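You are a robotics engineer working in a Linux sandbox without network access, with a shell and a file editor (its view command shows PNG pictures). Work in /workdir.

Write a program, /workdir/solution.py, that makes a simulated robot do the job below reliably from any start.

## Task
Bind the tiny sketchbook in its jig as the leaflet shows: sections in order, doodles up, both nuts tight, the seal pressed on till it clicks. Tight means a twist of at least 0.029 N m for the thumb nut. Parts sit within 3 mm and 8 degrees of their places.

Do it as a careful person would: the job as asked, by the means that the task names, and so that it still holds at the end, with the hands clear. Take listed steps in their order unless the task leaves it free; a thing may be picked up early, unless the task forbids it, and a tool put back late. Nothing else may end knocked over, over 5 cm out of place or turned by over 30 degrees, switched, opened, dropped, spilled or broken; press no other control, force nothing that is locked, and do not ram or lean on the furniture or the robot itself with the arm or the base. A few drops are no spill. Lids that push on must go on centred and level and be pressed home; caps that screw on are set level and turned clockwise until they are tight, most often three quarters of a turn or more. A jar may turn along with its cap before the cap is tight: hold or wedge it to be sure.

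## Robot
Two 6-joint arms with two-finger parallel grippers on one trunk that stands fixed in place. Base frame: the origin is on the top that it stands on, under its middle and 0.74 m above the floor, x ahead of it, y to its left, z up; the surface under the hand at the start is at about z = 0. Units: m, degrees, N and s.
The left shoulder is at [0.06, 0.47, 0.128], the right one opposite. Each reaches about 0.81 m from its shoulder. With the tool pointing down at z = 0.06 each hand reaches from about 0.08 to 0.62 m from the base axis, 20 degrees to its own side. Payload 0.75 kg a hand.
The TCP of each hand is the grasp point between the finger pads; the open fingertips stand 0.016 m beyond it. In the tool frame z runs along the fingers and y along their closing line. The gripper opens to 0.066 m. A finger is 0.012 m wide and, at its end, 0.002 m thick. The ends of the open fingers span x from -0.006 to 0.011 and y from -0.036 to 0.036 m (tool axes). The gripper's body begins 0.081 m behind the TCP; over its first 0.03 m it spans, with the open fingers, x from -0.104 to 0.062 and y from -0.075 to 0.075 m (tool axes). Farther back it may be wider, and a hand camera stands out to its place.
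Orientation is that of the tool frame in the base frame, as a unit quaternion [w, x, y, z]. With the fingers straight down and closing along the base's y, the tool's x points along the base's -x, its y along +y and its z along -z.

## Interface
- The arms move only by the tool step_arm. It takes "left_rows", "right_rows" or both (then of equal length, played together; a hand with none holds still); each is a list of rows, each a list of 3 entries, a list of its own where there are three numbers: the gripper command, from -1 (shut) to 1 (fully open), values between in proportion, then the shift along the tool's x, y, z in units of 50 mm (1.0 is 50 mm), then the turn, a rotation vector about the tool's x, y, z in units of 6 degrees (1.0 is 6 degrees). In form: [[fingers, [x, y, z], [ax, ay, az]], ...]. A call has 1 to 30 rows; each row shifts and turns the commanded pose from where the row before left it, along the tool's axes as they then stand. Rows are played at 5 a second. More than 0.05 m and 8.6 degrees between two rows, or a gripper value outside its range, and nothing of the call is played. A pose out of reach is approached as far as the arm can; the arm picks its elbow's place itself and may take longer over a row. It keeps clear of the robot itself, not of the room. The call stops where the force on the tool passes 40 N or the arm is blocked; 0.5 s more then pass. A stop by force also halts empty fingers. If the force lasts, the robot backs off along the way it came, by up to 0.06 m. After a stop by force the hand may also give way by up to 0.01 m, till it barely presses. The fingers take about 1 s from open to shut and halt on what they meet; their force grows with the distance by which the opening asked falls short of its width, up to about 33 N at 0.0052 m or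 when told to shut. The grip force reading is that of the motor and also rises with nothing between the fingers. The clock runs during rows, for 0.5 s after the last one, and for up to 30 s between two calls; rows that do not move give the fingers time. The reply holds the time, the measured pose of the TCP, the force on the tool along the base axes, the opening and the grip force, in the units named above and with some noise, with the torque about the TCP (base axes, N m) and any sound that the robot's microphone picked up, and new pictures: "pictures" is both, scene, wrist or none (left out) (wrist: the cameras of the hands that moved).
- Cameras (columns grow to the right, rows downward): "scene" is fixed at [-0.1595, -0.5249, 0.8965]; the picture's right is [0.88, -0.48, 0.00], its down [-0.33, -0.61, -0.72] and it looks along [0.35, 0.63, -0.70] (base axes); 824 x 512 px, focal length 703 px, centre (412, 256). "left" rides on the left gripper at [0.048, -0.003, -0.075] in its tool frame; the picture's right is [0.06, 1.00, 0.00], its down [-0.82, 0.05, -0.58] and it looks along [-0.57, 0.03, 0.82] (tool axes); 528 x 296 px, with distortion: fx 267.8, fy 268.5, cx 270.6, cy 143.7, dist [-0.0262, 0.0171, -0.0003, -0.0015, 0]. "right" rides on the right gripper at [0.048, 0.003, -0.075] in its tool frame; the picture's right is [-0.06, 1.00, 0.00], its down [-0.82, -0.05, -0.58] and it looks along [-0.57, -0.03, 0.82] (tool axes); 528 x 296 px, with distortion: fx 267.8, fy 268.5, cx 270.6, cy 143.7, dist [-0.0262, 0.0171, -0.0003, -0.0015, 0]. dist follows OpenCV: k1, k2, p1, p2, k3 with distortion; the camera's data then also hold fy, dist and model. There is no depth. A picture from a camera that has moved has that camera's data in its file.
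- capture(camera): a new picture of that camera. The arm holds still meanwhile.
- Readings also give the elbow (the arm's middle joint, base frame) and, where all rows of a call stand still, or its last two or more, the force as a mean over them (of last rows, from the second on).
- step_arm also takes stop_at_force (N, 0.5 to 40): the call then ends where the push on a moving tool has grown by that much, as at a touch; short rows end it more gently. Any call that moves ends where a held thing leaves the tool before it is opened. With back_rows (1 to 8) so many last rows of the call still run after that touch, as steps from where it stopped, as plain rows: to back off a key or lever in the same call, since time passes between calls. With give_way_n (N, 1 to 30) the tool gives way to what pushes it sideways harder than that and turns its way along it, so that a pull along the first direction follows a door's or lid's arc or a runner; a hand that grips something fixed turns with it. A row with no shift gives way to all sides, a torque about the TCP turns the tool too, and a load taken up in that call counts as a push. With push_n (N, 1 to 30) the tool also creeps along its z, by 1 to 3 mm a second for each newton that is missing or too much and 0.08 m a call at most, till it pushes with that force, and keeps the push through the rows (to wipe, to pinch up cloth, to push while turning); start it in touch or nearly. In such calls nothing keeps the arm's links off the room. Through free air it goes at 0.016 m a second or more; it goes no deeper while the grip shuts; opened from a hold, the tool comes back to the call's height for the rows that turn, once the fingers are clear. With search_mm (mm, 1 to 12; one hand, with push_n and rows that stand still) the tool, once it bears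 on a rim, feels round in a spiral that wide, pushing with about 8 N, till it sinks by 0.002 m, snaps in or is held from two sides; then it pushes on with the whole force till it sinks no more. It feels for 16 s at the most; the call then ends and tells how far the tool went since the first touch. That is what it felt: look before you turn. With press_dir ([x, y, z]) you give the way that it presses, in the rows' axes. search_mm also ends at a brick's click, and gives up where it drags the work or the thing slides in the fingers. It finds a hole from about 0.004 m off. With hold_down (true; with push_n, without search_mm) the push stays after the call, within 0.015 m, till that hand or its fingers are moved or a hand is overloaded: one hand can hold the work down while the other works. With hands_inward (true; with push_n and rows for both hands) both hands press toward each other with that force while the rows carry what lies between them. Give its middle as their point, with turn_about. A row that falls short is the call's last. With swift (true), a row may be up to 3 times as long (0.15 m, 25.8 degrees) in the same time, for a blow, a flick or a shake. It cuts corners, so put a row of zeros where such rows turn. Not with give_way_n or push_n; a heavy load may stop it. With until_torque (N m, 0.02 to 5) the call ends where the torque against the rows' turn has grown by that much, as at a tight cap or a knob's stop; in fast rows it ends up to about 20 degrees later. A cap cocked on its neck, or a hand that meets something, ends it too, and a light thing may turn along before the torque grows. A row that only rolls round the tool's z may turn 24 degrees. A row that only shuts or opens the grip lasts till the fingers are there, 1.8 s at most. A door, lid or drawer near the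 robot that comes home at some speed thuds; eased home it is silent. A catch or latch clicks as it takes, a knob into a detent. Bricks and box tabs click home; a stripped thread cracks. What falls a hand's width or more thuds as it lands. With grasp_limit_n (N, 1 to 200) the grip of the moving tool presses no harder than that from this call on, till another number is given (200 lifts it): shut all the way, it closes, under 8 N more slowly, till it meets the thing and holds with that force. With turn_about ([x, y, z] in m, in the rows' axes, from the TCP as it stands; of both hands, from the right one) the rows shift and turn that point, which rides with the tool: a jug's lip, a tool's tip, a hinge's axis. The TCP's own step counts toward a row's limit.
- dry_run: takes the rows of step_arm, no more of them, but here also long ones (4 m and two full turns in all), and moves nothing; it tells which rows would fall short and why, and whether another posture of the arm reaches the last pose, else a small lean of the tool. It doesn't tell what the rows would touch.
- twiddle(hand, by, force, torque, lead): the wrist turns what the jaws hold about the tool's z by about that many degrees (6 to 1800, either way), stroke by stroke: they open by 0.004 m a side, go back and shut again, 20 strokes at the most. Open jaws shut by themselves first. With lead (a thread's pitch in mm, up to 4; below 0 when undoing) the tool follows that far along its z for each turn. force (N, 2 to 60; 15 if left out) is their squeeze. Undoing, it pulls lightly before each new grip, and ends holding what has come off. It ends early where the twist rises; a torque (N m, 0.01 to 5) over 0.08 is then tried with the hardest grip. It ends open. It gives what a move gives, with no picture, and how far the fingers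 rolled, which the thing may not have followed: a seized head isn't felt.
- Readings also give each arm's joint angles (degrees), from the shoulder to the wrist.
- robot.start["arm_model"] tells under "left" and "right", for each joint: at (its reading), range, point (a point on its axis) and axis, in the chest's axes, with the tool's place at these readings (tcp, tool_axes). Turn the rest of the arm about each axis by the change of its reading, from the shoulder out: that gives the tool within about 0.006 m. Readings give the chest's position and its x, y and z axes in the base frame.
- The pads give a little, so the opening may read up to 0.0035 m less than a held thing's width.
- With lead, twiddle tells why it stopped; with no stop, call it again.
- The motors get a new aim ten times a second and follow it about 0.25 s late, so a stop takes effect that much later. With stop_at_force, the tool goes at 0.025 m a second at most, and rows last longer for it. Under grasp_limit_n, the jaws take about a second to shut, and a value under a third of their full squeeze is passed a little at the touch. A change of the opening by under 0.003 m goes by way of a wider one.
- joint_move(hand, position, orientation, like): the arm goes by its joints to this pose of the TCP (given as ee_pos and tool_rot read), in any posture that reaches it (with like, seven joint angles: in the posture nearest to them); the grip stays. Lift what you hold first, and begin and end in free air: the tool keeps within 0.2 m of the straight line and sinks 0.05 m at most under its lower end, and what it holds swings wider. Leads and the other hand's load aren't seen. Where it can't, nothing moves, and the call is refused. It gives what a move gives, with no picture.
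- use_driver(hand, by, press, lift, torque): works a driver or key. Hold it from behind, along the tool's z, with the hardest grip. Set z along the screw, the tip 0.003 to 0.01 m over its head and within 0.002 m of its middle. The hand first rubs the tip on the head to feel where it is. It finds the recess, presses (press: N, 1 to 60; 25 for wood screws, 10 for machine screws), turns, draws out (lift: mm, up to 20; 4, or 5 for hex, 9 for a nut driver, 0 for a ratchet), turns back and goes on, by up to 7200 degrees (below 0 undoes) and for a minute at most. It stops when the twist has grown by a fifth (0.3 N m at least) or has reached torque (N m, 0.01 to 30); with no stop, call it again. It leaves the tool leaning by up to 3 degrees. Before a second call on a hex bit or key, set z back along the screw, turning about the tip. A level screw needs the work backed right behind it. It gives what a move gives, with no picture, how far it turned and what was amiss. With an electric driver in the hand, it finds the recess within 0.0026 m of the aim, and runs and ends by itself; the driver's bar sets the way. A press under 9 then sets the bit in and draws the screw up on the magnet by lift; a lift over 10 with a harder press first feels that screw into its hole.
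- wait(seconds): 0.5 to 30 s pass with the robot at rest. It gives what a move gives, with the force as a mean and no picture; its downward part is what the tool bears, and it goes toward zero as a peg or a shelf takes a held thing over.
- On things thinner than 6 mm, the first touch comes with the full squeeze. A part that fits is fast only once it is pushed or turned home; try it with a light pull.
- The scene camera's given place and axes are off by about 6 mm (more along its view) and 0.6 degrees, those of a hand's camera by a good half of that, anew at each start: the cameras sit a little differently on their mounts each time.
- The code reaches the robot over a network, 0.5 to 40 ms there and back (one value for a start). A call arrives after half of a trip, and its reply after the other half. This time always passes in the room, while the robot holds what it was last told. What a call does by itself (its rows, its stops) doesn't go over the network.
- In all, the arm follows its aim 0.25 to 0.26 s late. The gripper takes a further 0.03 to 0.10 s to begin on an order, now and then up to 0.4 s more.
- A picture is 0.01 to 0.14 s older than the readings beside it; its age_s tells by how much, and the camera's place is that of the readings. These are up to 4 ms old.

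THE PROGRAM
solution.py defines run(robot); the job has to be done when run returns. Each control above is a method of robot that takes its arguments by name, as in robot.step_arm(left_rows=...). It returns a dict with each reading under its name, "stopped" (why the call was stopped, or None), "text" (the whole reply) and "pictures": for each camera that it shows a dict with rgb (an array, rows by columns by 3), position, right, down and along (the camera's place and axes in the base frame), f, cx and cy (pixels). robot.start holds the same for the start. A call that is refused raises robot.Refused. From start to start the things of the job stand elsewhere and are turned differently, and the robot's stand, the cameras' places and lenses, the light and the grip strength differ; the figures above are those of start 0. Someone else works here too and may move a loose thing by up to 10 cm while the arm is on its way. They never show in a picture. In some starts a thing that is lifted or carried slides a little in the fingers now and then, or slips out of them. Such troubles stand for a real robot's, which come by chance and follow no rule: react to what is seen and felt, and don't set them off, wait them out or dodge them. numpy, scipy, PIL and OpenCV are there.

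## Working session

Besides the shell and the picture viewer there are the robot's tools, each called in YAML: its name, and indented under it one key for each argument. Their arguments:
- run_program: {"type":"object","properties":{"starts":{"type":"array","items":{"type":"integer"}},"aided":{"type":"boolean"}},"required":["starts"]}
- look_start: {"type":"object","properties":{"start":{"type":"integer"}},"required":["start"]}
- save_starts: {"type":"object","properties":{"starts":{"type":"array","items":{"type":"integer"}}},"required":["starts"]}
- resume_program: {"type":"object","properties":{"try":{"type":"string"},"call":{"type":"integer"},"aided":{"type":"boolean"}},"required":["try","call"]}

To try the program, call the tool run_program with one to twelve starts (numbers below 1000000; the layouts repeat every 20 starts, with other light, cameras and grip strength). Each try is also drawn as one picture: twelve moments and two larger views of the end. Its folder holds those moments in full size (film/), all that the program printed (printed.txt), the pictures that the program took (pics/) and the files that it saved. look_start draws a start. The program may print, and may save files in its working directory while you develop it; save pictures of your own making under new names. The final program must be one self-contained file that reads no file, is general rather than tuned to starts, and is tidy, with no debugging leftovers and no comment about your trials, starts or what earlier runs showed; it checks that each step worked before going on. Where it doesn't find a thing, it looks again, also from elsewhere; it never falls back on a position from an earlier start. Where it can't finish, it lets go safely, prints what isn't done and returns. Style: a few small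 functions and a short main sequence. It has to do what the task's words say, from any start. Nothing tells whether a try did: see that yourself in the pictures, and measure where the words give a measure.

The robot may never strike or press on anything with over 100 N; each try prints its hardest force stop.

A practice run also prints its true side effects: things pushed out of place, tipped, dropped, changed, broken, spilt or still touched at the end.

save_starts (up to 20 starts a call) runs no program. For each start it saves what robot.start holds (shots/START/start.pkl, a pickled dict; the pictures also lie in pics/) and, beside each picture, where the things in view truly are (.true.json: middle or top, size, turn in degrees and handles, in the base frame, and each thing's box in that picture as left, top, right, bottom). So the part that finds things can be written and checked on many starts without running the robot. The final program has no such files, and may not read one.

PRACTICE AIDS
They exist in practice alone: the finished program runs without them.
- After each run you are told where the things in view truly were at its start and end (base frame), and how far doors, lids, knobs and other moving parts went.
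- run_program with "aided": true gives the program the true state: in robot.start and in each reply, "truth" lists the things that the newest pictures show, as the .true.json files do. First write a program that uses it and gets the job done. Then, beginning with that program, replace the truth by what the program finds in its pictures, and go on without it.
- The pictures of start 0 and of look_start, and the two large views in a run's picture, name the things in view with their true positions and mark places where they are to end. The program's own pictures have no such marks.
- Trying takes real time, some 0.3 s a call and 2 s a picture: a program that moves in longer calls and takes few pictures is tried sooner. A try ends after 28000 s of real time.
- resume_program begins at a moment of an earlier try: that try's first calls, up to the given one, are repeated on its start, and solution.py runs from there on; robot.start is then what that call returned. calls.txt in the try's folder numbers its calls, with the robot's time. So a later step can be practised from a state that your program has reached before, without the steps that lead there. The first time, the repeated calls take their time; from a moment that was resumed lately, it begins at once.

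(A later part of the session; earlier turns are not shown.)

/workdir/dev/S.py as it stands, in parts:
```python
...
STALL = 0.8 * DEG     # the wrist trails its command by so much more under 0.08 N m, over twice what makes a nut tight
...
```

run_program:
  starts: [43,46,47,49,51,52,53,54,55,57,58,59]

```text
start 43: the program ran to its end; ended at 1037 s after 634 calls; force stops 0; side effects: none; picture: runs/024_start43/film.png
truly, at the start (base frame, m): back cover middle [0.266, 0.486, 0.03], turned 136.0 degrees; page section middle [0.373, 0.417, 0.016], turned -80.0 degrees; page section middle [0.255, -0.168, 0.016], turned -94.0 degrees; page section middle [0.277, 0.48, 0.016], turned -80.0 degrees; page section middle [0.26, -0.09, 0.016], turned -94.0 degrees; page section middle [0.386, 0.34, 0.016], turned -80.0 degrees; page section middle [0.303, 0.326, 0.016], turned -80.0 degrees; page section middle [0.266, -0.013, 0.016], turned -94.0 degrees; front cover middle [0.349, -0.018, 0.018], turned -94.0 degrees; spine strip middle [0.339, -0.174, 0.017], turned -94.0 degrees; thumb nut middle [0.42, -0.041, 0.017], turned -94.0 degrees; thumb nut middle [0.416, -0.101, 0.017], turned -94.0 degrees; round seal middle [0.412, -0.161, 0.016], turned -94.0 degrees; yellow t-shirt middle [0.311, -0.429, 0.037], its own corners (two of the hem, then the upper outer ends) [[0.23, -0.384, 0.002], [0.398, -0.36, 0.012], [0.376, -0.414, 0.001], [0.276, -0.43, 0.001]], the middle of its top edge [0.398, -0.489, 0.006], 19% lying open; binding parts board middle [0.363, 0.415, 0.008], turned -80.0 degrees; binding jig middle [0.31, 0.15, 0.02], turned -90.0 degrees
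truly, at the end (base frame, m): back cover middle [0.311, 0.149, 0.049], turned -90.0 degrees; page section middle [0.311, 0.15, 0.039], turned -91.0 degrees; page section middle [0.31, 0.15, 0.04], turned -91.0 degrees; page section middle [0.31, 0.15, 0.042], turned -91.0 degrees; page section middle [0.31, 0.15, 0.044], turned -91.0 degrees; page section middle [0.31, 0.15, 0.045], turned -91.0 degrees; front cover middle [0.31, 0.15, 0.053], turned -91.0 degrees; spine strip middle [0.311, 0.166, 0.053], turned 89.0 degrees; thumb nut middle [0.327, 0.166, 0.059], turned 16.0 degrees; thumb nut middle [0.416, -0.101, 0.017], turned -94.0 degrees; round seal middle [0.412, -0.161, 0.016], turned -94.0 degrees; binding jig middle [0.31, 0.15, 0.02], turned -90.0 degrees; binding parts board middle [0.334, -0.095, 0.008], turned -94.0 degrees; yellow t-shirt middle [0.311, -0.429, 0.037], its own corners (two of the hem, then the upper outer ends) [[0.23, -0.384, 0.002], [0.398, -0.36, 0.012], [0.376, -0.414, 0.001], [0.276, -0.43, 0.001]], the middle of its top edge [0.398, -0.489, 0.006], 19% lying open; binding parts board middle [0.363, 0.415, 0.008], turned -80.0 degrees; binding leaflet middle [0.625, 0.123, 0.133], turned -91.0 degrees
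pink section: the left arm was stopped in row 5 (left hand): the held thing left the tool; the commanded pose is now the measured one
Stopped, since a nut does not run down and get tight. Not bound in: thumb nut, thumb nut, seal.

start 46: the program ran to its end; ended at 1257 s after 728 calls; force stops 0; side effects: none; picture: runs/024_start46/film.png
truly, at the start (base frame, m): back cover middle [0.177, 0.131, 0.013], turned -3.0 degrees; page section middle [0.334, 0.409, 0.016], turned -91.0 degrees; page section middle [0.311, -0.195, 0.016], turned -85.0 degrees; page section middle [0.251, 0.489, 0.016], turned -91.0 degrees; page section middle [0.304, -0.117, 0.016], turned -85.0 degrees; page section middle [0.332, 0.331, 0.016], turned -91.0 degrees; page section middle [0.248, 0.333, 0.016], turned -91.0 degrees; page section middle [0.297, -0.04, 0.016], turned -85.0 degrees; front cover middle [0.381, -0.032, 0.018], turned -85.0 degrees; spine strip middle [0.395, -0.187, 0.017], turned -85.0 degrees; thumb nut middle [0.454, -0.043, 0.017], turned -85.0 degrees; thumb nut middle [0.459, -0.103, 0.017], turned -85.0 degrees; round seal middle [0.465, -0.163, 0.016], turned -85.0 degrees; binding parts board middle [0.378, -0.111, 0.008], turned -85.0 degrees; binding jig middle [0.31, 0.15, 0.02], turned -90.0 degrees; binding parts board middle [0.324, 0.409, 0.008], turned -91.0 degrees
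truly, at the end (base frame, m): back cover middle [0.315, 0.136, 0.049], turned -92.0 degrees; page section middle [0.315, 0.137, 0.039], turned -92.0 degrees; page section middle [0.315, 0.137, 0.04], turned -92.0 degrees; page section middle [0.315, 0.137, 0.042], turned -92.0 degrees; page section middle [0.315, 0.137, 0.045], turned -92.0 degrees; page section middle [0.316, 0.137, 0.049], turned -93.0 degrees; front cover middle [0.315, 0.136, 0.053], turned -93.0 degrees; spine strip middle [0.316, 0.153, 0.053], turned -93.0 degrees; thumb nut middle [0.332, 0.152, 0.059], turned 60.0 degrees; thumb nut middle [0.328, 0.175, 0.029], turned 29.0 degrees; round seal middle [0.465, -0.163, 0.016], turned -85.0 degrees; binding jig middle [0.316, 0.137, 0.02], turned -93.0 degrees; binding parts board middle [0.378, -0.11, 0.008], turned -85.0 degrees; binding parts board middle [0.324, 0.409, 0.008], turned -91.0 degrees; binding leaflet middle [0.62, 0.15, 0.133], turned -90.0 degrees
thumb nut: the nut has come off its post
thumb nut: the nut has come off its post
thumb nut: the jig is not to be seen
thumb nut: the jig is not to be seen
thumb nut: the jig is not to be seen
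thumb nut: the jig is not to be seen
Stopped, since the thumb nut is not to be found. Not bound in: thumb nut, thumb nut, seal.

start 47: the program ran to its end; ended at 1103 s after 634 calls; force stops 0; side effects: none; picture: runs/024_start47/film.png
truly, at the start (base frame, m): back cover middle [0.428, 0.284, 0.018], turned -151.0 degrees; page section middle [0.364, 0.434, 0.016], turned -86.0 degrees; page section middle [0.265, -0.141, 0.016], turned -86.0 degrees; page section middle [0.275, 0.506, 0.016], turned -86.0 degrees; page section middle [0.258, -0.063, 0.016], turned -86.0 degrees; page section middle [0.369, 0.356, 0.016], turned -86.0 degrees; page section middle [0.285, 0.351, 0.016], turned -86.0 degrees; page section middle [0.252, 0.014, 0.016], turned -86.0 degrees; front cover middle [0.336, 0.021, 0.018], turned -86.0 degrees; spine strip middle [0.348, -0.135, 0.017], turned -86.0 degrees; thumb nut middle [0.409, 0.009, 0.017], turned -86.0 degrees; thumb nut middle [0.414, -0.051, 0.017], turned -86.0 degrees; round seal middle [0.419, -0.111, 0.016], turned -86.0 degrees; yellow t-shirt middle [0.311, -0.379, 0.037], its own corners (two of the hem, then the upper outer ends) [[0.23, -0.334, 0.002], [0.398, -0.31, 0.012], [0.376, -0.364, 0.001], [0.276, -0.38, 0.001]], the middle of its top edge [0.398, -0.439, 0.006], 19% lying open; binding parts board middle [0.354, 0.434, 0.008], turned -86.0 degrees; binding jig middle [0.31, 0.2, 0.02], turned -90.0 degrees
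truly, at the end (base frame, m): back cover middle [0.311, 0.199, 0.051], turned -90.0 degrees; page section middle [0.31, 0.198, 0.041], turned -91.0 degrees; page section middle [0.31, 0.199, 0.042], turned -91.0 degrees; page section middle [0.31, 0.199, 0.044], turned -91.0 degrees; page section middle [0.311, 0.199, 0.046], turned -91.0 degrees; page section middle [0.31, 0.199, 0.047], turned -91.0 degrees; page section middle [0.31, 0.199, 0.049], turned -91.0 degrees; page section middle [0.31, 0.2, 0.051], turned -92.0 degrees; front cover middle [0.311, 0.199, 0.055], turned -92.0 degrees; spine strip middle [0.311, 0.216, 0.053], turned -91.0 degrees; thumb nut middle [0.327, 0.216, 0.059], turned -150.0 degrees; thumb nut middle [0.295, 0.216, 0.059], turned 56.0 degrees; round seal middle [0.419, -0.111, 0.016], turned -86.0 degrees; binding parts board middle [0.354, 0.434, 0.008], turned -86.0 degrees; binding parts board middle [0.332, -0.058, 0.008], turned -86.0 degrees; binding jig middle [0.31, 0.2, 0.02], turned -90.0 degrees
thumb nut: the nut has come off its post
Stopped, since the thumb nut is not to be found. Not bound in: thumb nut, seal.

start 49: the program ran to its end; ended at 786 s after 462 calls; force stops 0; side effects: none; picture: runs/024_start49/film.png
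truly, at the start (base frame, m): back cover middle [0.377, 0.292, 0.013], turned -116.0 degrees; page section middle [0.311, 0.487, 0.016], turned -91.0 degrees; page section middle [0.256, -0.148, 0.016], turned -85.0 degrees; page section middle [0.229, 0.566, 0.016], turned -91.0 degrees; page section middle [0.25, -0.07, 0.016], turned -85.0 degrees; page section middle [0.31, 0.409, 0.016], turned -91.0 degrees; page section middle [0.226, 0.41, 0.016], turned -91.0 degrees; page section middle [0.244, 0.007, 0.016], turned -85.0 degrees; front cover middle [0.327, 0.014, 0.018], turned -85.0 degrees; spine strip middle [0.34, -0.141, 0.017], turned -85.0 degrees; thumb nut middle [0.401, 0.002, 0.017], turned -85.0 degrees; thumb nut middle [0.405, -0.058, 0.017], turned -85.0 degrees; round seal middle [0.41, -0.118, 0.016], turned -85.0 degrees; yellow t-shirt middle [0.261, -0.379, 0.037], its own corners (two of the hem, then the upper outer ends) [[0.18, -0.334, 0.002], [0.348, -0.31, 0.012], [0.326, -0.364, 0.001], [0.226, -0.38, 0.001]], the middle of its top edge [0.348, -0.439, 0.006], 19% lying open; binding parts board middle [0.301, 0.487, 0.008], turned -91.0 degrees; binding leaflet middle [0.57, 0.215, 0.133], turned -90.0 degrees
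truly, at the end (base frame, m): back cover middle [0.26, 0.2, 0.049], turned -89.0 degrees; page section middle [0.259, 0.2, 0.039], turned -90.0 degrees; page section middle [0.259, 0.2, 0.04], turned -90.0 degrees; page section middle [0.259, 0.201, 0.042], turned -91.0 degrees; page section middle [0.259, 0.201, 0.044], turned -91.0 degrees; page section middle [0.259, 0.201, 0.045], turned -91.0 degrees; page section middle [0.259, 0.201, 0.047], turned -91.0 degrees; page section middle [0.259, 0.201, 0.048], turned -91.0 degrees; front cover middle [0.259, 0.2, 0.052], turned -91.0 degrees; spine strip middle [0.259, 0.217, 0.053], turned -91.0 degrees; thumb nut middle [0.401, 0.002, 0.017], turned -85.0 degrees; thumb nut middle [0.276, 0.217, 0.062], turned 58.0 degrees; round seal middle [0.41, -0.118, 0.016], turned -85.0 degrees; binding jig middle [0.26, 0.2, 0.02], turned -90.0 degrees; yellow t-shirt middle [0.261, -0.379, 0.037], its own corners (two of the hem, then the upper outer ends) [[0.18, -0.334, 0.002], [0.348, -0.31, 0.012], [0.326, -0.364, 0.001], [0.226, -0.38, 0.001]], the middle of its top edge [0.348, -0.439, 0.006], 19% lying open; binding parts board middle [0.324, -0.064, 0.008], turned -85.0 degrees
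Stopped, since a nut does not run down and get tight. Not bound in: thumb nut, thumb nut, seal.

start 51: the program ran to its end; ended at 1115 s after 685 calls; force stops 0; side effects: none; picture: runs/024_start51/film.png
truly, at the start (base frame, m): back cover middle [0.323, 0.235, 0.024], turned -121.0 degrees; page section middle [0.368, 0.359, 0.016], turned -85.0 degrees; page section middle [0.293, -0.239, 0.016], turned -92.0 degrees; page section middle [0.278, 0.43, 0.016], turned -85.0 degrees; page section middle [0.295, -0.161, 0.016], turned -92.0 degrees; page section middle [0.374, 0.281, 0.016], turned -85.0 degrees; page section middle [0.29, 0.274, 0.018], turned -85.0 degrees; page section middle [0.298, -0.083, 0.016], turned -92.0 degrees; front cover middle [0.382, -0.086, 0.018], turned -92.0 degrees; spine strip middle [0.377, -0.242, 0.017], turned -92.0 degrees; thumb nut middle [0.453, -0.106, 0.017], turned -92.0 degrees; thumb nut middle [0.451, -0.166, 0.017], turned -92.0 degrees; round seal middle [0.449, -0.226, 0.016], turned -92.0 degrees; binding parts board middle [0.369, -0.164, 0.008], turned -92.0 degrees; binding jig middle [0.31, 0.1, 0.02], turned -90.0 degrees; binding parts board middle [0.358, 0.358, 0.008], turned -85.0 degrees
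truly, at the end (base frame, m): back cover middle [0.309, 0.101, 0.049], turned -90.0 degrees; page section middle [0.309, 0.101, 0.039], turned -90.0 degrees; page section middle [0.309, 0.101, 0.04], turned -90.0 degrees; page section middle [0.309, 0.101, 0.042], turned -90.0 degrees; page section middle [0.31, 0.101, 0.044], turned -90.0 degrees; page section middle [0.31, 0.101, 0.045], turned -90.0 degrees; page section middle [0.309, 0.101, 0.047], turned -90.0 degrees; front cover middle [0.309, 0.101, 0.053], turned -90.0 degrees; spine strip middle [0.309, 0.118, 0.053], turned -90.0 degrees; thumb nut middle [0.325, 0.117, 0.059], turned 60.0 degrees; thumb nut middle [0.293, 0.117, 0.062], turned 25.0 degrees; round seal middle [0.449, -0.226, 0.016], turned -92.0 degrees; binding jig middle [0.31, 0.1, 0.02], turned -90.0 degrees; binding parts board middle [0.369, -0.164, 0.008], turned -92.0 degrees; yellow t-shirt middle [0.311, -0.479, 0.037], its own corners (two of the hem, then the upper outer ends) [[0.23, -0.434, 0.002], [0.398, -0.409, 0.012], [0.376, -0.464, 0.001], [0.276, -0.479, 0.001]], the middle of its top edge [0.398, -0.539, 0.006], 19% lying open; binding parts board middle [0.358, 0.358, 0.008], turned -85.0 degrees
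Stopped, since a nut does not run down and get tight. Not bound in: thumb nut, seal.

start 52: the program ran to its end; ended at 438 s after 159 calls; force stops 0; side effects: none; picture: runs/024_start52/film.png
truly, at the start (base frame, m): back cover middle [0.24, 0.279, 0.019], turned -171.0 degrees; page section middle [0.365, 0.352, 0.016], turned -85.0 degrees; page section middle [0.247, -0.242, 0.016], turned -90.0 degrees; page section middle [0.274, 0.422, 0.016], turned -85.0 degrees; page section middle [0.246, -0.164, 0.016], turned -90.0 degrees; page section middle [0.372, 0.274, 0.016], turned -85.0 degrees; page section middle [0.286, 0.266, 0.016], turned -83.0 degrees; page section middle [0.246, -0.086, 0.016], turned -90.0 degrees; front cover middle [0.33, -0.085, 0.018], turned -90.0 degrees; spine strip middle [0.331, -0.241, 0.017], turned -90.0 degrees; thumb nut middle [0.402, -0.103, 0.017], turned -90.0 degrees; thumb nut middle [0.402, -0.163, 0.017], turned -90.0 degrees; binding jig middle [0.31, 0.1, 0.02], turned -90.0 degrees; binding parts board middle [0.32, -0.163, 0.008], turned -90.0 degrees; binding parts board middle [0.355, 0.351, 0.008], turned -85.0 degrees; binding leaflet middle [0.609, 0.053, 0.133], turned -88.0 degrees
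truly, at the end (base frame, m): back cover middle [0.31, 0.099, 0.051], turned -91.0 degrees; page section middle [0.365, 0.352, 0.016], turned -85.0 degrees; page section middle [0.247, -0.242, 0.016], turned -90.0 degrees; page section middle [0.246, -0.164, 0.016], turned -90.0 degrees; page section middle [0.287, 0.267, 0.016], turned -83.0 degrees; page section middle [0.246, -0.086, 0.016], turned -90.0 degrees; front cover middle [0.33, -0.085, 0.018], turned -90.0 degrees; spine strip middle [0.331, -0.241, 0.017], turned -90.0 degrees; thumb nut middle [0.402, -0.103, 0.017], turned -90.0 degrees; thumb nut middle [0.402, -0.163, 0.017], turned -90.0 degrees; round seal middle [0.403, -0.223, 0.016], turned -90.0 degrees; binding parts board middle [0.32, -0.163, 0.008], turned -90.0 degrees; binding jig middle [0.31, 0.1, 0.02], turned -90.0 degrees; binding parts board middle [0.355, 0.351, 0.008], turned -85.0 degrees; binding leaflet middle [0.609, 0.053, 0.133], turned -88.0 degrees; yellow t-shirt middle [0.311, -0.479, 0.037], its own corners (two of the hem, then the upper outer ends) [[0.23, -0.434, 0.002], [0.398, -0.41, 0.012], [0.376, -0.464, 0.001], [0.276, -0.48, 0.001]], the middle of its top edge [0.398, -0.539, 0.006], 19% lying open
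back cover: the back cover does not lie in its place
Stopped, since the back cover is not to be found. Not bound in: back cover, white section, pink section, blue section, yellow section, green section, orange section, grey section, front cover, spine strip, thumb nut, thumb nut, seal.

start 53: the program ran to its end; ended at 940 s after 526 calls; force stops 0; side effects: none; picture: runs/024_start53/film.png
truly, at the start (base frame, m): back cover middle [0.204, 0.151, 0.013], turned -56.0 degrees; page section middle [0.367, 0.355, 0.016], turned -88.0 degrees; page section middle [0.267, -0.214, 0.016], turned -89.0 degrees; page section middle [0.281, 0.431, 0.016], turned -88.0 degrees; page section middle [0.265, -0.136, 0.016], turned -89.0 degrees; page section middle [0.369, 0.277, 0.016], turned -88.0 degrees; page section middle [0.285, 0.275, 0.016], turned -88.0 degrees; page section middle [0.264, -0.058, 0.016], turned -89.0 degrees; front cover middle [0.348, -0.056, 0.018], turned -89.0 degrees; spine strip middle [0.351, -0.212, 0.017], turned -89.0 degrees; thumb nut middle [0.42, -0.072, 0.017], turned -89.0 degrees; thumb nut middle [0.421, -0.132, 0.017], turned -89.0 degrees; binding jig middle [0.31, 0.1, 0.02], turned -90.0 degrees; binding parts board middle [0.339, -0.134, 0.008], turned -89.0 degrees; binding parts board middle [0.357, 0.355, 0.008], turned -88.0 degrees; binding leaflet middle [0.604, 0.098, 0.133], turned -88.0 degrees
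truly, at the end (base frame, m): back cover middle [0.309, 0.101, 0.049], turned -90.0 degrees; page section middle [0.31, 0.101, 0.039], turned -90.0 degrees; page section middle [0.31, 0.101, 0.04], turned -90.0 degrees; page section middle [0.309, 0.101, 0.042], turned -90.0 degrees; page section middle [0.31, 0.101, 0.044], turned -90.0 degrees; page section middle [0.309, 0.101, 0.045], turned -90.0 degrees; front cover middle [0.31, 0.101, 0.053], turned -89.0 degrees; spine strip middle [0.31, 0.117, 0.053], turned -89.0 degrees; thumb nut middle [0.325, 0.117, 0.059], turned 82.0 degrees; thumb nut middle [0.293, 0.117, 0.062], turned 28.0 degrees; round seal middle [0.423, -0.192, 0.016], turned -89.0 degrees; binding jig middle [0.31, 0.1, 0.02], turned -90.0 degrees; binding parts board middle [0.339, -0.134, 0.008], turned -89.0 degrees; yellow t-shirt middle [0.311, -0.479, 0.037], its own corners (two of the hem, then the upper outer ends) [[0.23, -0.434, 0.002], [0.398, -0.409, 0.012], [0.376, -0.464, 0.001], [0.276, -0.479, 0.001]], the middle of its top edge [0.398, -0.539, 0.006], 19% lying open; binding parts board middle [0.357, 0.355, 0.008], turned -88.0 degrees; binding leaflet middle [0.604, 0.098, 0.133], turned -88.0 degrees
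orange section: the left arm was stopped in row 6 (left hand): the held thing left the tool; the commanded pose is now the measured one
Stopped, since a nut does not run down and get tight. Not bound in: thumb nut, seal.

start 54: the program ran to its end; ended at 1184 s after 689 calls; force stops 0; side effects: none; picture: runs/024_start54/film.png
truly, at the start (base frame, m): back cover middle [0.308, 0.446, 0.025], turned -147.0 degrees; page section middle [0.348, 0.425, 0.021], turned -86.0 degrees; page section middle [0.275, -0.157, 0.016], turned -90.0 degrees; page section middle [0.258, 0.495, 0.016], turned -85.0 degrees; page section middle [0.276, -0.079, 0.016], turned -90.0 degrees; page section middle [0.355, 0.346, 0.016], turned -85.0 degrees; page section middle [0.272, 0.339, 0.016], turned -85.0 degrees; page section middle [0.277, -0.001, 0.016], turned -90.0 degrees; front cover middle [0.361, -0.002, 0.018], turned -90.0 degrees; spine strip middle [0.359, -0.158, 0.017], turned -90.0 degrees; thumb nut middle [0.432, -0.021, 0.017], turned -90.0 degrees; thumb nut middle [0.432, -0.081, 0.017], turned -90.0 degrees; round seal middle [0.431, -0.141, 0.016], turned -90.0 degrees; yellow t-shirt middle [0.311, -0.429, 0.037], its own corners (two of the hem, then the upper outer ends) [[0.23, -0.384, 0.002], [0.398, -0.36, 0.012], [0.376, -0.414, 0.001], [0.276, -0.43, 0.001]], the middle of its top edge [0.398, -0.489, 0.006], 19% lying open; binding parts board middle [0.339, 0.423, 0.008], turned -85.0 degrees; binding jig middle [0.31, 0.15, 0.02], turned -90.0 degrees
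truly, at the end (base frame, m): front cover middle [0.311, 0.2, 0.049], turned -175.0 degrees; thumb nut middle [0.33, 0.186, 0.047], turned -26.0 degrees; round seal middle [0.431, -0.141, 0.016], turned -90.0 degrees; binding parts board middle [0.35, -0.08, 0.008], turned -90.0 degrees; binding jig middle [0.311, 0.149, 0.02], turned -91.0 degrees
thumb nut: the nut has come off its post
thumb nut: the nut has come off its post
thumb nut: the jig is not to be seen
thumb nut: the jig is not to be seen
thumb nut: the jig is not to be seen
thumb nut: the jig is not to be seen
thumb nut: the jig is not to be seen
thumb nut: the jig is not to be seen
Stopped, since the thumb nut could not be put in. Not bound in: thumb nut, thumb nut, seal.

start 55: the program ran to its end; ended at 997 s after 623 calls; force stops 0; side effects: none; picture: runs/024_start55/film.png
truly, at the start (base frame, m): back cover middle [0.232, 0.405, 0.022], turned -16.0 degrees; page section middle [0.355, 0.424, 0.016], turned -94.0 degrees; page section middle [0.267, -0.172, 0.016], turned -86.0 degrees; page section middle [0.277, 0.509, 0.016], turned -94.0 degrees; page section middle [0.261, -0.094, 0.016], turned -86.0 degrees; page section middle [0.349, 0.347, 0.016], turned -94.0 degrees; page section middle [0.266, 0.353, 0.016], turned -93.0 degrees; page section middle [0.256, -0.016, 0.016], turned -86.0 degrees; front cover middle [0.34, -0.01, 0.018], turned -86.0 degrees; spine strip middle [0.351, -0.166, 0.017], turned -86.0 degrees; thumb nut middle [0.413, -0.023, 0.017], turned -86.0 degrees; thumb nut middle [0.417, -0.083, 0.017], turned -86.0 degrees; round seal middle [0.421, -0.143, 0.016], turned -86.0 degrees; binding parts board middle [0.335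, -0.089, 0.008], turned -86.0 degrees; binding jig middle [0.31, 0.15, 0.02], turned -90.0 degrees; binding parts board middle [0.345, 0.425, 0.008], turned -94.0 degrees
truly, at the end (base frame, m): back cover middle [0.31, 0.15, 0.049], turned -90.0 degrees; page section middle [0.31, 0.15, 0.039], turned -90.0 degrees; page section middle [0.31, 0.15, 0.04], turned -90.0 degrees; page section middle [0.311, 0.15, 0.042], turned -90.0 degrees; page section middle [0.311, 0.15, 0.044], turned -90.0 degrees; page section middle [0.31, 0.15, 0.045], turned -90.0 degrees; page section middle [0.31, 0.15, 0.047], turned -90.0 degrees; front cover middle [0.31, 0.15, 0.053], turned -90.0 degrees; spine strip middle [0.31, 0.167, 0.053], turned -90.0 degrees; thumb nut middle [0.326, 0.166, 0.059], turned 71.0 degrees; thumb nut middle [0.417, -0.083, 0.017], turned -86.0 degrees; round seal middle [0.421, -0.143, 0.016], turned -86.0 degrees; binding jig middle [0.31, 0.15, 0.02], turned -90.0 degrees; yellow t-shirt middle [0.311, -0.429, 0.037], its own corners (two of the hem, then the upper outer ends) [[0.23, -0.384, 0.002], [0.398, -0.359, 0.012], [0.376, -0.414, 0.001], [0.276, -0.429, 0.001]], the middle of its top edge [0.398, -0.489, 0.006], 19% lying open; binding parts board middle [0.335, -0.089, 0.008], turned -86.0 degrees; binding leaflet middle [0.593, 0.097, 0.133], turned -90.0 degrees
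back cover: the fingers closed on something else or on nothing
Stopped, since a nut does not run down and get tight. Not bound in: thumb nut, thumb nut, seal.

start 57: the program ran to its end; ended at 437 s after 169 calls; force stops 0; side effects: none; picture: runs/024_start57/film.png
truly, at the start (base frame, m): page section middle [0.351, 0.363, 0.016], turned -90.0 degrees; page section middle [0.3, -0.256, 0.016], turned -81.0 degrees; page section middle [0.267, 0.441, 0.016], turned -90.0 degrees; page section middle [0.288, -0.179, 0.016], turned -81.0 degrees; page section middle [0.352, 0.285, 0.016], turned -90.0 degrees; page section middle [0.267, 0.284, 0.021], turned -90.0 degrees; page section middle [0.275, -0.102, 0.016], turned -81.0 degrees; front cover middle [0.358, -0.089, 0.018], turned -81.0 degrees; spine strip middle [0.383, -0.243, 0.017], turned -81.0 degrees; thumb nut middle [0.432, -0.095, 0.017], turned -81.0 degrees; thumb nut middle [0.442, -0.154, 0.017], turned -81.0 degrees; binding parts board middle [0.341, 0.363, 0.008], turned -90.0 degrees; binding jig middle [0.31, 0.1, 0.02], turned -90.0 degrees; binding parts board middle [0.361, -0.167, 0.008], turned -81.0 degrees; binding leaflet middle [0.62, 0.1, 0.133], turned -90.0 degrees
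truly, at the end (base frame, m): back cover middle [0.31, 0.099, 0.051], turned -90.0 degrees; page section middle [0.351, 0.363, 0.016], turned -90.0 degrees; page section middle [0.3, -0.256, 0.016], turned -81.0 degrees; page section middle [0.267, 0.441, 0.016], turned -90.0 degrees; page section middle [0.288, -0.179, 0.016], turned -81.0 degrees; page section middle [0.352, 0.285, 0.016], turned -90.0 degrees; page section middle [0.268, 0.285, 0.016], turned -90.0 degrees; page section middle [0.275, -0.102, 0.016], turned -81.0 degrees; front cover middle [0.358, -0.089, 0.018], turned -81.0 degrees; spine strip middle [0.383, -0.243, 0.017], turned -81.0 degrees; binding parts board middle [0.361, -0.167, 0.008], turned -81.0 degrees; binding jig middle [0.31, 0.1, 0.02], turned -90.0 degrees; yellow t-shirt middle [0.311, -0.479, 0.037], its own corners (two of the hem, then the upper outer ends) [[0.23, -0.434, 0.002], [0.398, -0.41, 0.012], [0.376, -0.464, 0.001], [0.276, -0.48, 0.001]], the middle of its top edge [0.398, -0.539, 0.006], 19% lying open; binding leaflet middle [0.62, 0.1, 0.133], turned -90.0 degrees; binding parts board middle [0.341, 0.363, 0.008], turned -90.0 degrees
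back cover: the back cover has shifted in the fingers
back cover: the back cover does not lie in its place
Stopped, since the back cover is not to be found. Not bound in: back cover, white section, pink section, blue section, yellow section, green section, orange section, grey section, front cover, spine strip, thumb nut, thumb nut, seal.
While clearing away: the left arm does not reach [ 0.375 -0.055  0.14 ]

start 58: the program ran to its end; ended at 942 s after 576 calls; force stops 0; side effects: none; picture: runs/024_start58/film.png
truly, at the start (base frame, m): back cover middle [0.378, 0.444, 0.019], turned 164.0 degrees; page section middle [0.32, 0.482, 0.016], turned -87.0 degrees; page section middle [0.246, -0.186, 0.016], turned -80.0 degrees; page section middle [0.231, 0.555, 0.016], turned -87.0 degrees; page section middle [0.233, -0.109, 0.016], turned -80.0 degrees; page section middle [0.324, 0.404, 0.016], turned -87.0 degrees; page section middle [0.24, 0.399, 0.016], turned -87.0 degrees; page section middle [0.22, -0.032, 0.016], turned -80.0 degrees; front cover middle [0.303, -0.018, 0.018], turned -80.0 degrees; spine strip middle [0.329, -0.172, 0.017], turned -80.0 degrees; thumb nut middle [0.377, -0.024, 0.017], turned -80.0 degrees; thumb nut middle [0.387, -0.083, 0.017], turned -80.0 degrees; round seal middle [0.397, -0.143, 0.016], turned -80.0 degrees; yellow t-shirt middle [0.261, -0.379, 0.037], its own corners (two of the hem, then the upper outer ends) [[0.18, -0.334, 0.002], [0.348, -0.31, 0.012], [0.326, -0.364, 0.001], [0.226, -0.38, 0.001]], the middle of its top edge [0.348, -0.439, 0.006], 19% lying open; binding parts board middle [0.31, 0.481, 0.008], turned -87.0 degrees; binding jig middle [0.26, 0.2, 0.02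], turned -90.0 degrees
truly, at the end (base frame, m): back cover middle [0.261, 0.2, 0.049], turned -91.0 degrees; page section middle [0.261, 0.2, 0.039], turned -91.0 degrees; page section middle [0.26, 0.2, 0.04], turned -91.0 degrees; page section middle [0.261, 0.2, 0.042], turned -91.0 degrees; page section middle [0.26, 0.2, 0.045], turned -92.0 degrees; page section middle [0.261, 0.201, 0.047], turned -92.0 degrees; front cover middle [0.261, 0.2, 0.053], turned -92.0 degrees; spine strip middle [0.261, 0.217, 0.053], turned -92.0 degrees; thumb nut middle [0.377, -0.024, 0.017], turned -80.0 degrees; thumb nut middle [0.277, 0.216, 0.059], turned 70.0 degrees; round seal middle [0.397, -0.143, 0.016], turned -80.0 degrees; binding jig middle [0.261, 0.2, 0.02], turned -90.0 degrees; yellow t-shirt middle [0.261, -0.379, 0.037], its own corners (two of the hem, then the upper outer ends) [[0.18, -0.334, 0.002], [0.348, -0.31, 0.012], [0.326, -0.364, 0.001], [0.226, -0.38, 0.001]], the middle of its top edge [0.348, -0.439, 0.006], 19% lying open; binding parts board middle [0.306, -0.097, 0.008], turned -80.0 degrees; binding leaflet middle [0.569, 0.205, 0.133], turned -91.0 degrees; binding parts board middle [0.31, 0.481, 0.008], turned -87.0 degrees
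Stopped, since a nut does not run down and get tight. Not bound in: thumb nut, thumb nut, seal.

start 59: the program ran to its end; ended at 978 s after 566 calls; force stops 0; side effects: none; picture: runs/024_start59/film.png
truly, at the start (base frame, m): back cover middle [0.214, 0.231, 0.013], turned 87.0 degrees; page section middle [0.361, 0.405, 0.016], turned -93.0 degrees; page section middle [0.27, -0.159, 0.016], turned -88.0 degrees; page section middle [0.281, 0.487, 0.016], turned -93.0 degrees; page section middle [0.268, -0.081, 0.016], turned -88.0 degrees; page section middle [0.357, 0.327, 0.016], turned -93.0 degrees; page section middle [0.273, 0.331, 0.016], turned -93.0 degrees; page section middle [0.266, -0.003, 0.016], turned -88.0 degrees; front cover middle [0.35, 0.0, 0.018], turned -88.0 degrees; spine strip middle [0.354, -0.156, 0.017], turned -88.0 degrees; thumb nut middle [0.422, -0.016, 0.017], turned -88.0 degrees; thumb nut middle [0.424, -0.076, 0.017], turned -88.0 degrees; round seal middle [0.426, -0.136, 0.016], turned -88.0 degrees; yellow t-shirt middle [0.311, -0.429, 0.037], its own corners (two of the hem, then the upper outer ends) [[0.23, -0.384, 0.002], [0.398, -0.36, 0.012], [0.376, -0.414, 0.001], [0.276, -0.43, 0.001]], the middle of its top edge [0.398, -0.489, 0.006], 19% lying open; binding parts board middle [0.351, 0.405, 0.008], turned -93.0 degrees; binding jig middle [0.31, 0.15, 0.02], turned -90.0 degrees
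truly, at the end (base frame, m): back cover middle [0.31, 0.15, 0.049], turned -91.0 degrees; page section middle [0.311, 0.15, 0.039], turned -90.0 degrees; page section middle [0.31, 0.15, 0.04], turned -90.0 degrees; page section middle [0.31, 0.151, 0.042], turned -90.0 degrees; page section middle [0.31, 0.15, 0.044], turned -92.0 degrees; page section middle [0.31, 0.15, 0.045], turned -92.0 degrees; page section middle [0.31, 0.15, 0.047], turned -92.0 degrees; front cover middle [0.31, 0.15, 0.053], turned -92.0 degrees; spine strip middle [0.311, 0.167, 0.053], turned -92.0 degrees; thumb nut middle [0.294, 0.167, 0.062], turned 50.0 degrees; thumb nut middle [0.326, 0.166, 0.059], turned 64.0 degrees; round seal middle [0.426, -0.136, 0.016], turned -88.0 degrees; binding jig middle [0.311, 0.149, 0.02], turned -90.0 degrees; binding parts board middle [0.342, -0.079, 0.008], turned -88.0 degrees; yellow t-shirt middle [0.311, -0.429, 0.037], its own corners (two of the hem, then the upper outer ends) [[0.23, -0.384, 0.002], [0.398, -0.36, 0.012], [0.376, -0.414, 0.001], [0.276, -0.43, 0.001]], the middle of its top edge [0.398, -0.489, 0.006], 19% lying open; binding parts board middle [0.351, 0.405, 0.008], turned -93.0 degrees
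back cover: the back cover does not lie in its place
Stopped, since a nut does not run down and get tight. Not bound in: thumb nut, seal.
```

```bash
cd /workdir/runs; cat > ../tmp/nl.sh <<'EOF'
for s in "$@"; do echo == $s; awk '/STATE spine/{f=1} f' /workdir/runs/$s/log.txt | grep -E "^  r |took|TIGHT|STALL|TROUBLE|STOP " | awk '/^  r /{printf "%s/%s ", $6,$4; next} /took/{split($0,a,"[][]"); gsub(/ +/," ",a[2]); printf "\n[%s] ",a[2]; next} /STALL/{printf "STALL(%s)",$2; next} {printf " %s",substr($0,1,50)}'; echo; done
EOF
bash ../tmp/nl.sh 024_start43 024_start49 024_start51 024_start55 024_start47
```

```text
== 024_start43
0.47/-0.03 
[-0.4 -0.1 4.1] 0.68/0.03 0.71/-0.01 0.39/-0.01 
[-0.5 0.6 3.3] 0.66/-0.02 0.71/-0.03 0.72/-0.03 
[ 0.1 -0.5 3.1] 0.82/0.01 1.12/0.08 0.73/-0.04 
[-0.1 0.1 2.7] 0.57/0.07 0.55/0.03 1.08/0.01 
[-0.5 0.2 2.3] 0.65/0.01 1.06/-0.02 0.98/0.0 0.85/0.0 1.06/0.04 1.11/0.03 0.80/0.05 1.17/0.09 1.11/-0.02 0.88/0.0 0.73/0.05 
[ 0.1 -0.2 4. ] 0.78/0.05 0.36/-0.01 1.20/0.02 0.81/0.02 0.70/-0.01 0.85/-0.02 0.92/0.05 0.94/0.04 0.91/-0.04 0.76/-0.05 0.67/-0.02 
[-0.5 0.2 3.4] 1.07/0.05 0.83/0.01 0.99/0.07 1.32/0.11 1.26/0.16 2.08/0.2 STALL(0.91)
[-0. 0.1 3.9] 1.09/0.1 1.68/0.11    STOP left stopped in row 3 (left hand): the held0.00/-0.08 
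[0.3 0.2 3.3] 1.30/0.16 0.10/0.03 
[-0.4 0.5 4. ] 0.68/0.05 1.22/0.18 0.36/0.07 0.96/0.17 1.85/0.23 STALL(0.99)
[ 0.5 -0.4 3.1] 1.48/0.1    STOP left stopped in row 3 (left hand): the held0.00/-0.07 
[-0. 0.2 3.9] 1.07/0.14 1.37/0.17 0.65/0.11 1.30/0.12 1.13/0.15 0.59/0.06 0.89/0.18 -0.16/-0.12 
[0.2 0.2 3.9] 1.15/0.16 1.00/0.2 0.90/0.05 1.44/0.22 1.20/0.18 0.68/0.04 1.32/0.2 0.47/0.05 
[ 0.3 -0.6 3.7] 1.18/0.15 0.51/0.1 0.46/0.03 0.25/0.12 
[ 0.1 -0.2 2.6] 1.17/0.16 0.64/0.04 1.23/0.09 1.48/0.17 0.94/0.13 1.61/0.26 1.14/0.12 
[ 0.3 -0.3 2.8] 0.45/0.02 1.21/0.1 1.96/0.19 STALL(1.14)
[ 0. -0.1 3.6] 0.36/0.02 0.98/0.11 1.17/0.13 0.77/-0.01 1.00/0.12 1.30/0.21 0.63/0.15 
[0.1 0.2 3.3] 0.35/0.02 1.16/0.12 1.85/0.28 STALL(1.0)
[-0.1 -0.5 3.6] 0.40/-0.07 0.87/0.04 1.47/0.15 -0.03/0.0 0.84/0.09 1.24/0.18 0.19/-0.05 1.13/0.16 1.61/0.21 0.66/0.11 
[ 0.6 -0.4 4.2] 0.39/0.05 0.92/0.17    STOP left stopped in row 3 (left hand): the held0.00/-0.06    TIGHT False [332.3 167.7  54.2] [ 0.   0.  -0.6]
== 024_start49
1.03/0.01 
[-2.6 3.7 0.4] 1.33/-0.01 
[-0.4 -0.1 3.6] 1.53/0.05 STALL(0.2)
[-0.3 -0.1 3.7] 1.46/0.0 STALL(0.2)
[-0.6 0.3 2.9] 1.57/0.04 STALL(0.2)   TIGHT False [279.5 215.3  54.2] [ 0.   0.  -0.4]
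== 024_start51
1.23/0.1 
[ 0.1 -0.1 3.7] 0.76/0.05 0.99/-0.01 0.79/-0.07 
[ 0.1 -0.3 3.4] 0.80/0.02 0.86/0.0 1.16/-0.01 
[ 0.3 -0.4 3.1] 1.29/0.04 1.16/-0.04 1.15/-0.04 
[-0.5 -0. 2.3] 1.19/-0.03 1.11/0.06 1.66/0.04 
[-0.3 0.3 3.3] 1.22/0.04 1.24/0.03 1.18/-0.01 1.51/0.05 1.71/0.06 1.02/0.02 1.51/0.07 1.03/-0.01 1.24/0.06 0.84/-0.06 1.40/0.01 
[ 0.3 -0.5 3.8] 1.40/0.04 1.18/-0.03 1.31/0.01 1.27/0.03 1.36/0.01 1.12/0.05 1.09/0.01 1.56/0.03 1.15/0.0 1.15/-0.02 1.17/0.01 
[-0.5 0. 3.1] 1.05/-0.02 1.60/0.07 1.89/0.09 2.44/0.23 STALL(1.27)
[0.2 0.1 2.8] 2.54/0.18 STALL(1.27)
[-0.2 0.3 2.9] 2.14/0.16 STALL(1.27)   TIGHT True [318.8 119.7  54.2] [0.  0.  0.8]1.55/0.05 
[-0. 0. 3.5] 1.35/-0.05 STALL(0.2)
[-0.4 -0.1 3.6] 1.40/0.01 STALL(0.2)
[-0.3 0. 2.3] 1.56/0.06 STALL(0.2)   TIGHT False [287.2 120.1  54.2] [ 0.   0.  -1.3]
== 024_start55
0.74/0.01 
[ 0.1 -0.7 3.7] 0.25/-0.05 0.42/0.02 0.39/-0.01 
[0.1 0. 3.7] 0.31/-0.04 0.43/-0.01 0.63/0.02 
[-0.1 -0.2 3.1] 0.34/0.01 0.75/0.06 0.65/-0.01 
[-0.2 -0.3 2.9] 1.02/0.0 0.95/0.05 0.86/0.01 
[ 0.1 -0.2 3.8] 1.00/0.0 0.70/0.0 0.77/0.04 0.89/0.06 0.90/0.02 0.64/-0.01 0.91/0.04 0.92/0.02 0.98/0.04 1.13/0.09 0.72/-0.02 
[-0.2 0.3 2.8] 0.28/0.01 0.37/-0.02 0.55/-0.05 0.47/-0.02 0.54/0.06 0.64/0.07 0.79/0.04 0.64/0.03 0.92/0.05 0.70/0.07 0.95/0.07 
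[ 0.3 -0.6 4.3] 0.52/-0.01 0.68/-0.03 1.22/0.04 1.30/0.18 1.89/0.28 STALL(0.64)
[-0.1 -0.5 3. ] 1.27/0.12 0.45/0.0 
[-0.5 -0.7 3.3] 1.05/0.08    STOP left stopped in row 3 (left hand): the held0.00/0.02 
[-0.2 0.1 3. ] 0.81/0.1 0.78/0.07 0.22/-0.07 0.80/0.08 0.86/0.06 0.59/0.0 1.08/0.17 0.31/0.05 0.50/0.07 1.10/0.18 0.76/0.04 
[-0.1 0.2 3.1] 0.99/0.09 0.80/0.04 
[ 0.3 -0.8 3.7] 1.13/0.15 0.75/0.12 
[ 0.1 -0.5 3.3] 0.97/0.12 0.79/0.08 
[ 0.4 -0.3 2.8] 1.04/0.12 0.51/0.0 
[ 0.6 -0.5 4.4] 0.75/0.1    STOP left stopped in row 3 (left hand): the held0.00/-0.02 
[ 0.2 -0.4 3.3] 0.98/0.13    STOP left stopped in row 3 (left hand): the held0.00/0.04 
[ 0.1 -0.6 3.7] 0.97/0.15 0.85/0.04 
[ 0.6 -0.3 3.6] 1.35/0.18 0.85/0.06 
[ 0.6 -0.2 3.4] 1.28/0.12 0.72/0.03 
[ 0. -0.1 3.6] 1.54/0.23    STOP left stopped in row 3 (left hand): the held0.00/0.03    TIGHT False [349.7 183.   54.2] [0.  0.  2.7]
== 024_start47
-0.16/-0.05 
[0.2 0.1 2.5] 0.20/-0.05 0.18/0.04 -0.02/-0.01 
[ 0.6 -0.5 4.2] 0.34/0.01 0.53/0.05 0.27/0.01 
[0.2 0.2 3.4] 0.44/0.06 0.70/0.05 0.43/0.07 
[-0.1 -0.6 3.8] 0.57/0.07 0.21/0.0 0.45/0.07 
[-0.1 -0.4 3.1] 0.25/-0.07 0.51/-0.06 0.57/-0.02 0.14/-0.08 0.25/0.01 0.40/0.02 0.34/-0.01 0.43/-0.02 0.37/-0.01 0.48/0.03 0.51/-0.04 
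[-0. -0.3 3.5] 0.54/0.02 0.54/0.08 0.53/0.05 0.04/0.04 0.13/0.06 0.43/0.07 0.35/0.05 0.28/-0.05 0.09/-0.05 0.04/-0.09 0.60/0.03 
[-0.1 -0.1 2.7] -0.00/-0.01 0.29/0.03 0.65/0.12 0.63/0.07 1.18/0.21 STALL(0.35)
[ 0.1 -0.2 3.7] 1.79/0.13 STALL(0.35)
[-0.2 -0.3 4.1] 1.53/0.14 STALL(0.35)   TIGHT True [326.9 218.7  54.2] [ 0.   0.  -0.3]0.66/0.04 
[ 0.2 -0.4 3.2] 0.98/0.06 0.80/0.04 0.52/-0.05 
[-0.1 -0.1 3.4] 1.07/0.05 0.51/-0.07 0.54/-0.07 
[-0.5 -0.4 2.8] 0.52/-0.01 0.91/0.05 0.75/-0.06 
[-0.1 -0.3 3.3] 1.22/0.06 0.59/-0.07 0.88/0.01 
[ 0. -0.7 2.6] 1.12/0.03 1.38/0.03 1.37/0.1 1.44/0.04 1.37/0.06 1.03/0.01 0.96/0.02 1.05/-0.02 0.88/-0.03 0.77/-0.06 1.09/-0.01 
[-0.3 -0.5 3.7] 1.23/0.02 1.02/0.02 1.32/0.06 1.19/0.06 1.02/0.07 0.80/0.0 0.98/0.06 0.49/-0.07 1.18/0.06 1.11/0.05 0.66/-0.07 
[-0.4 0.3 3.2] 0.94/0.03 1.02/0.05 1.42/0.16 0.94/0.08 1.75/0.2 2.11/0.26 STALL(1.02)
[-0.5 -0.5 3. ] 1.30/0.05 1.57/0.03 1.02/-0.01 
[-6. -5.6 4.7]  TROUBLE the nut has come off its post
```

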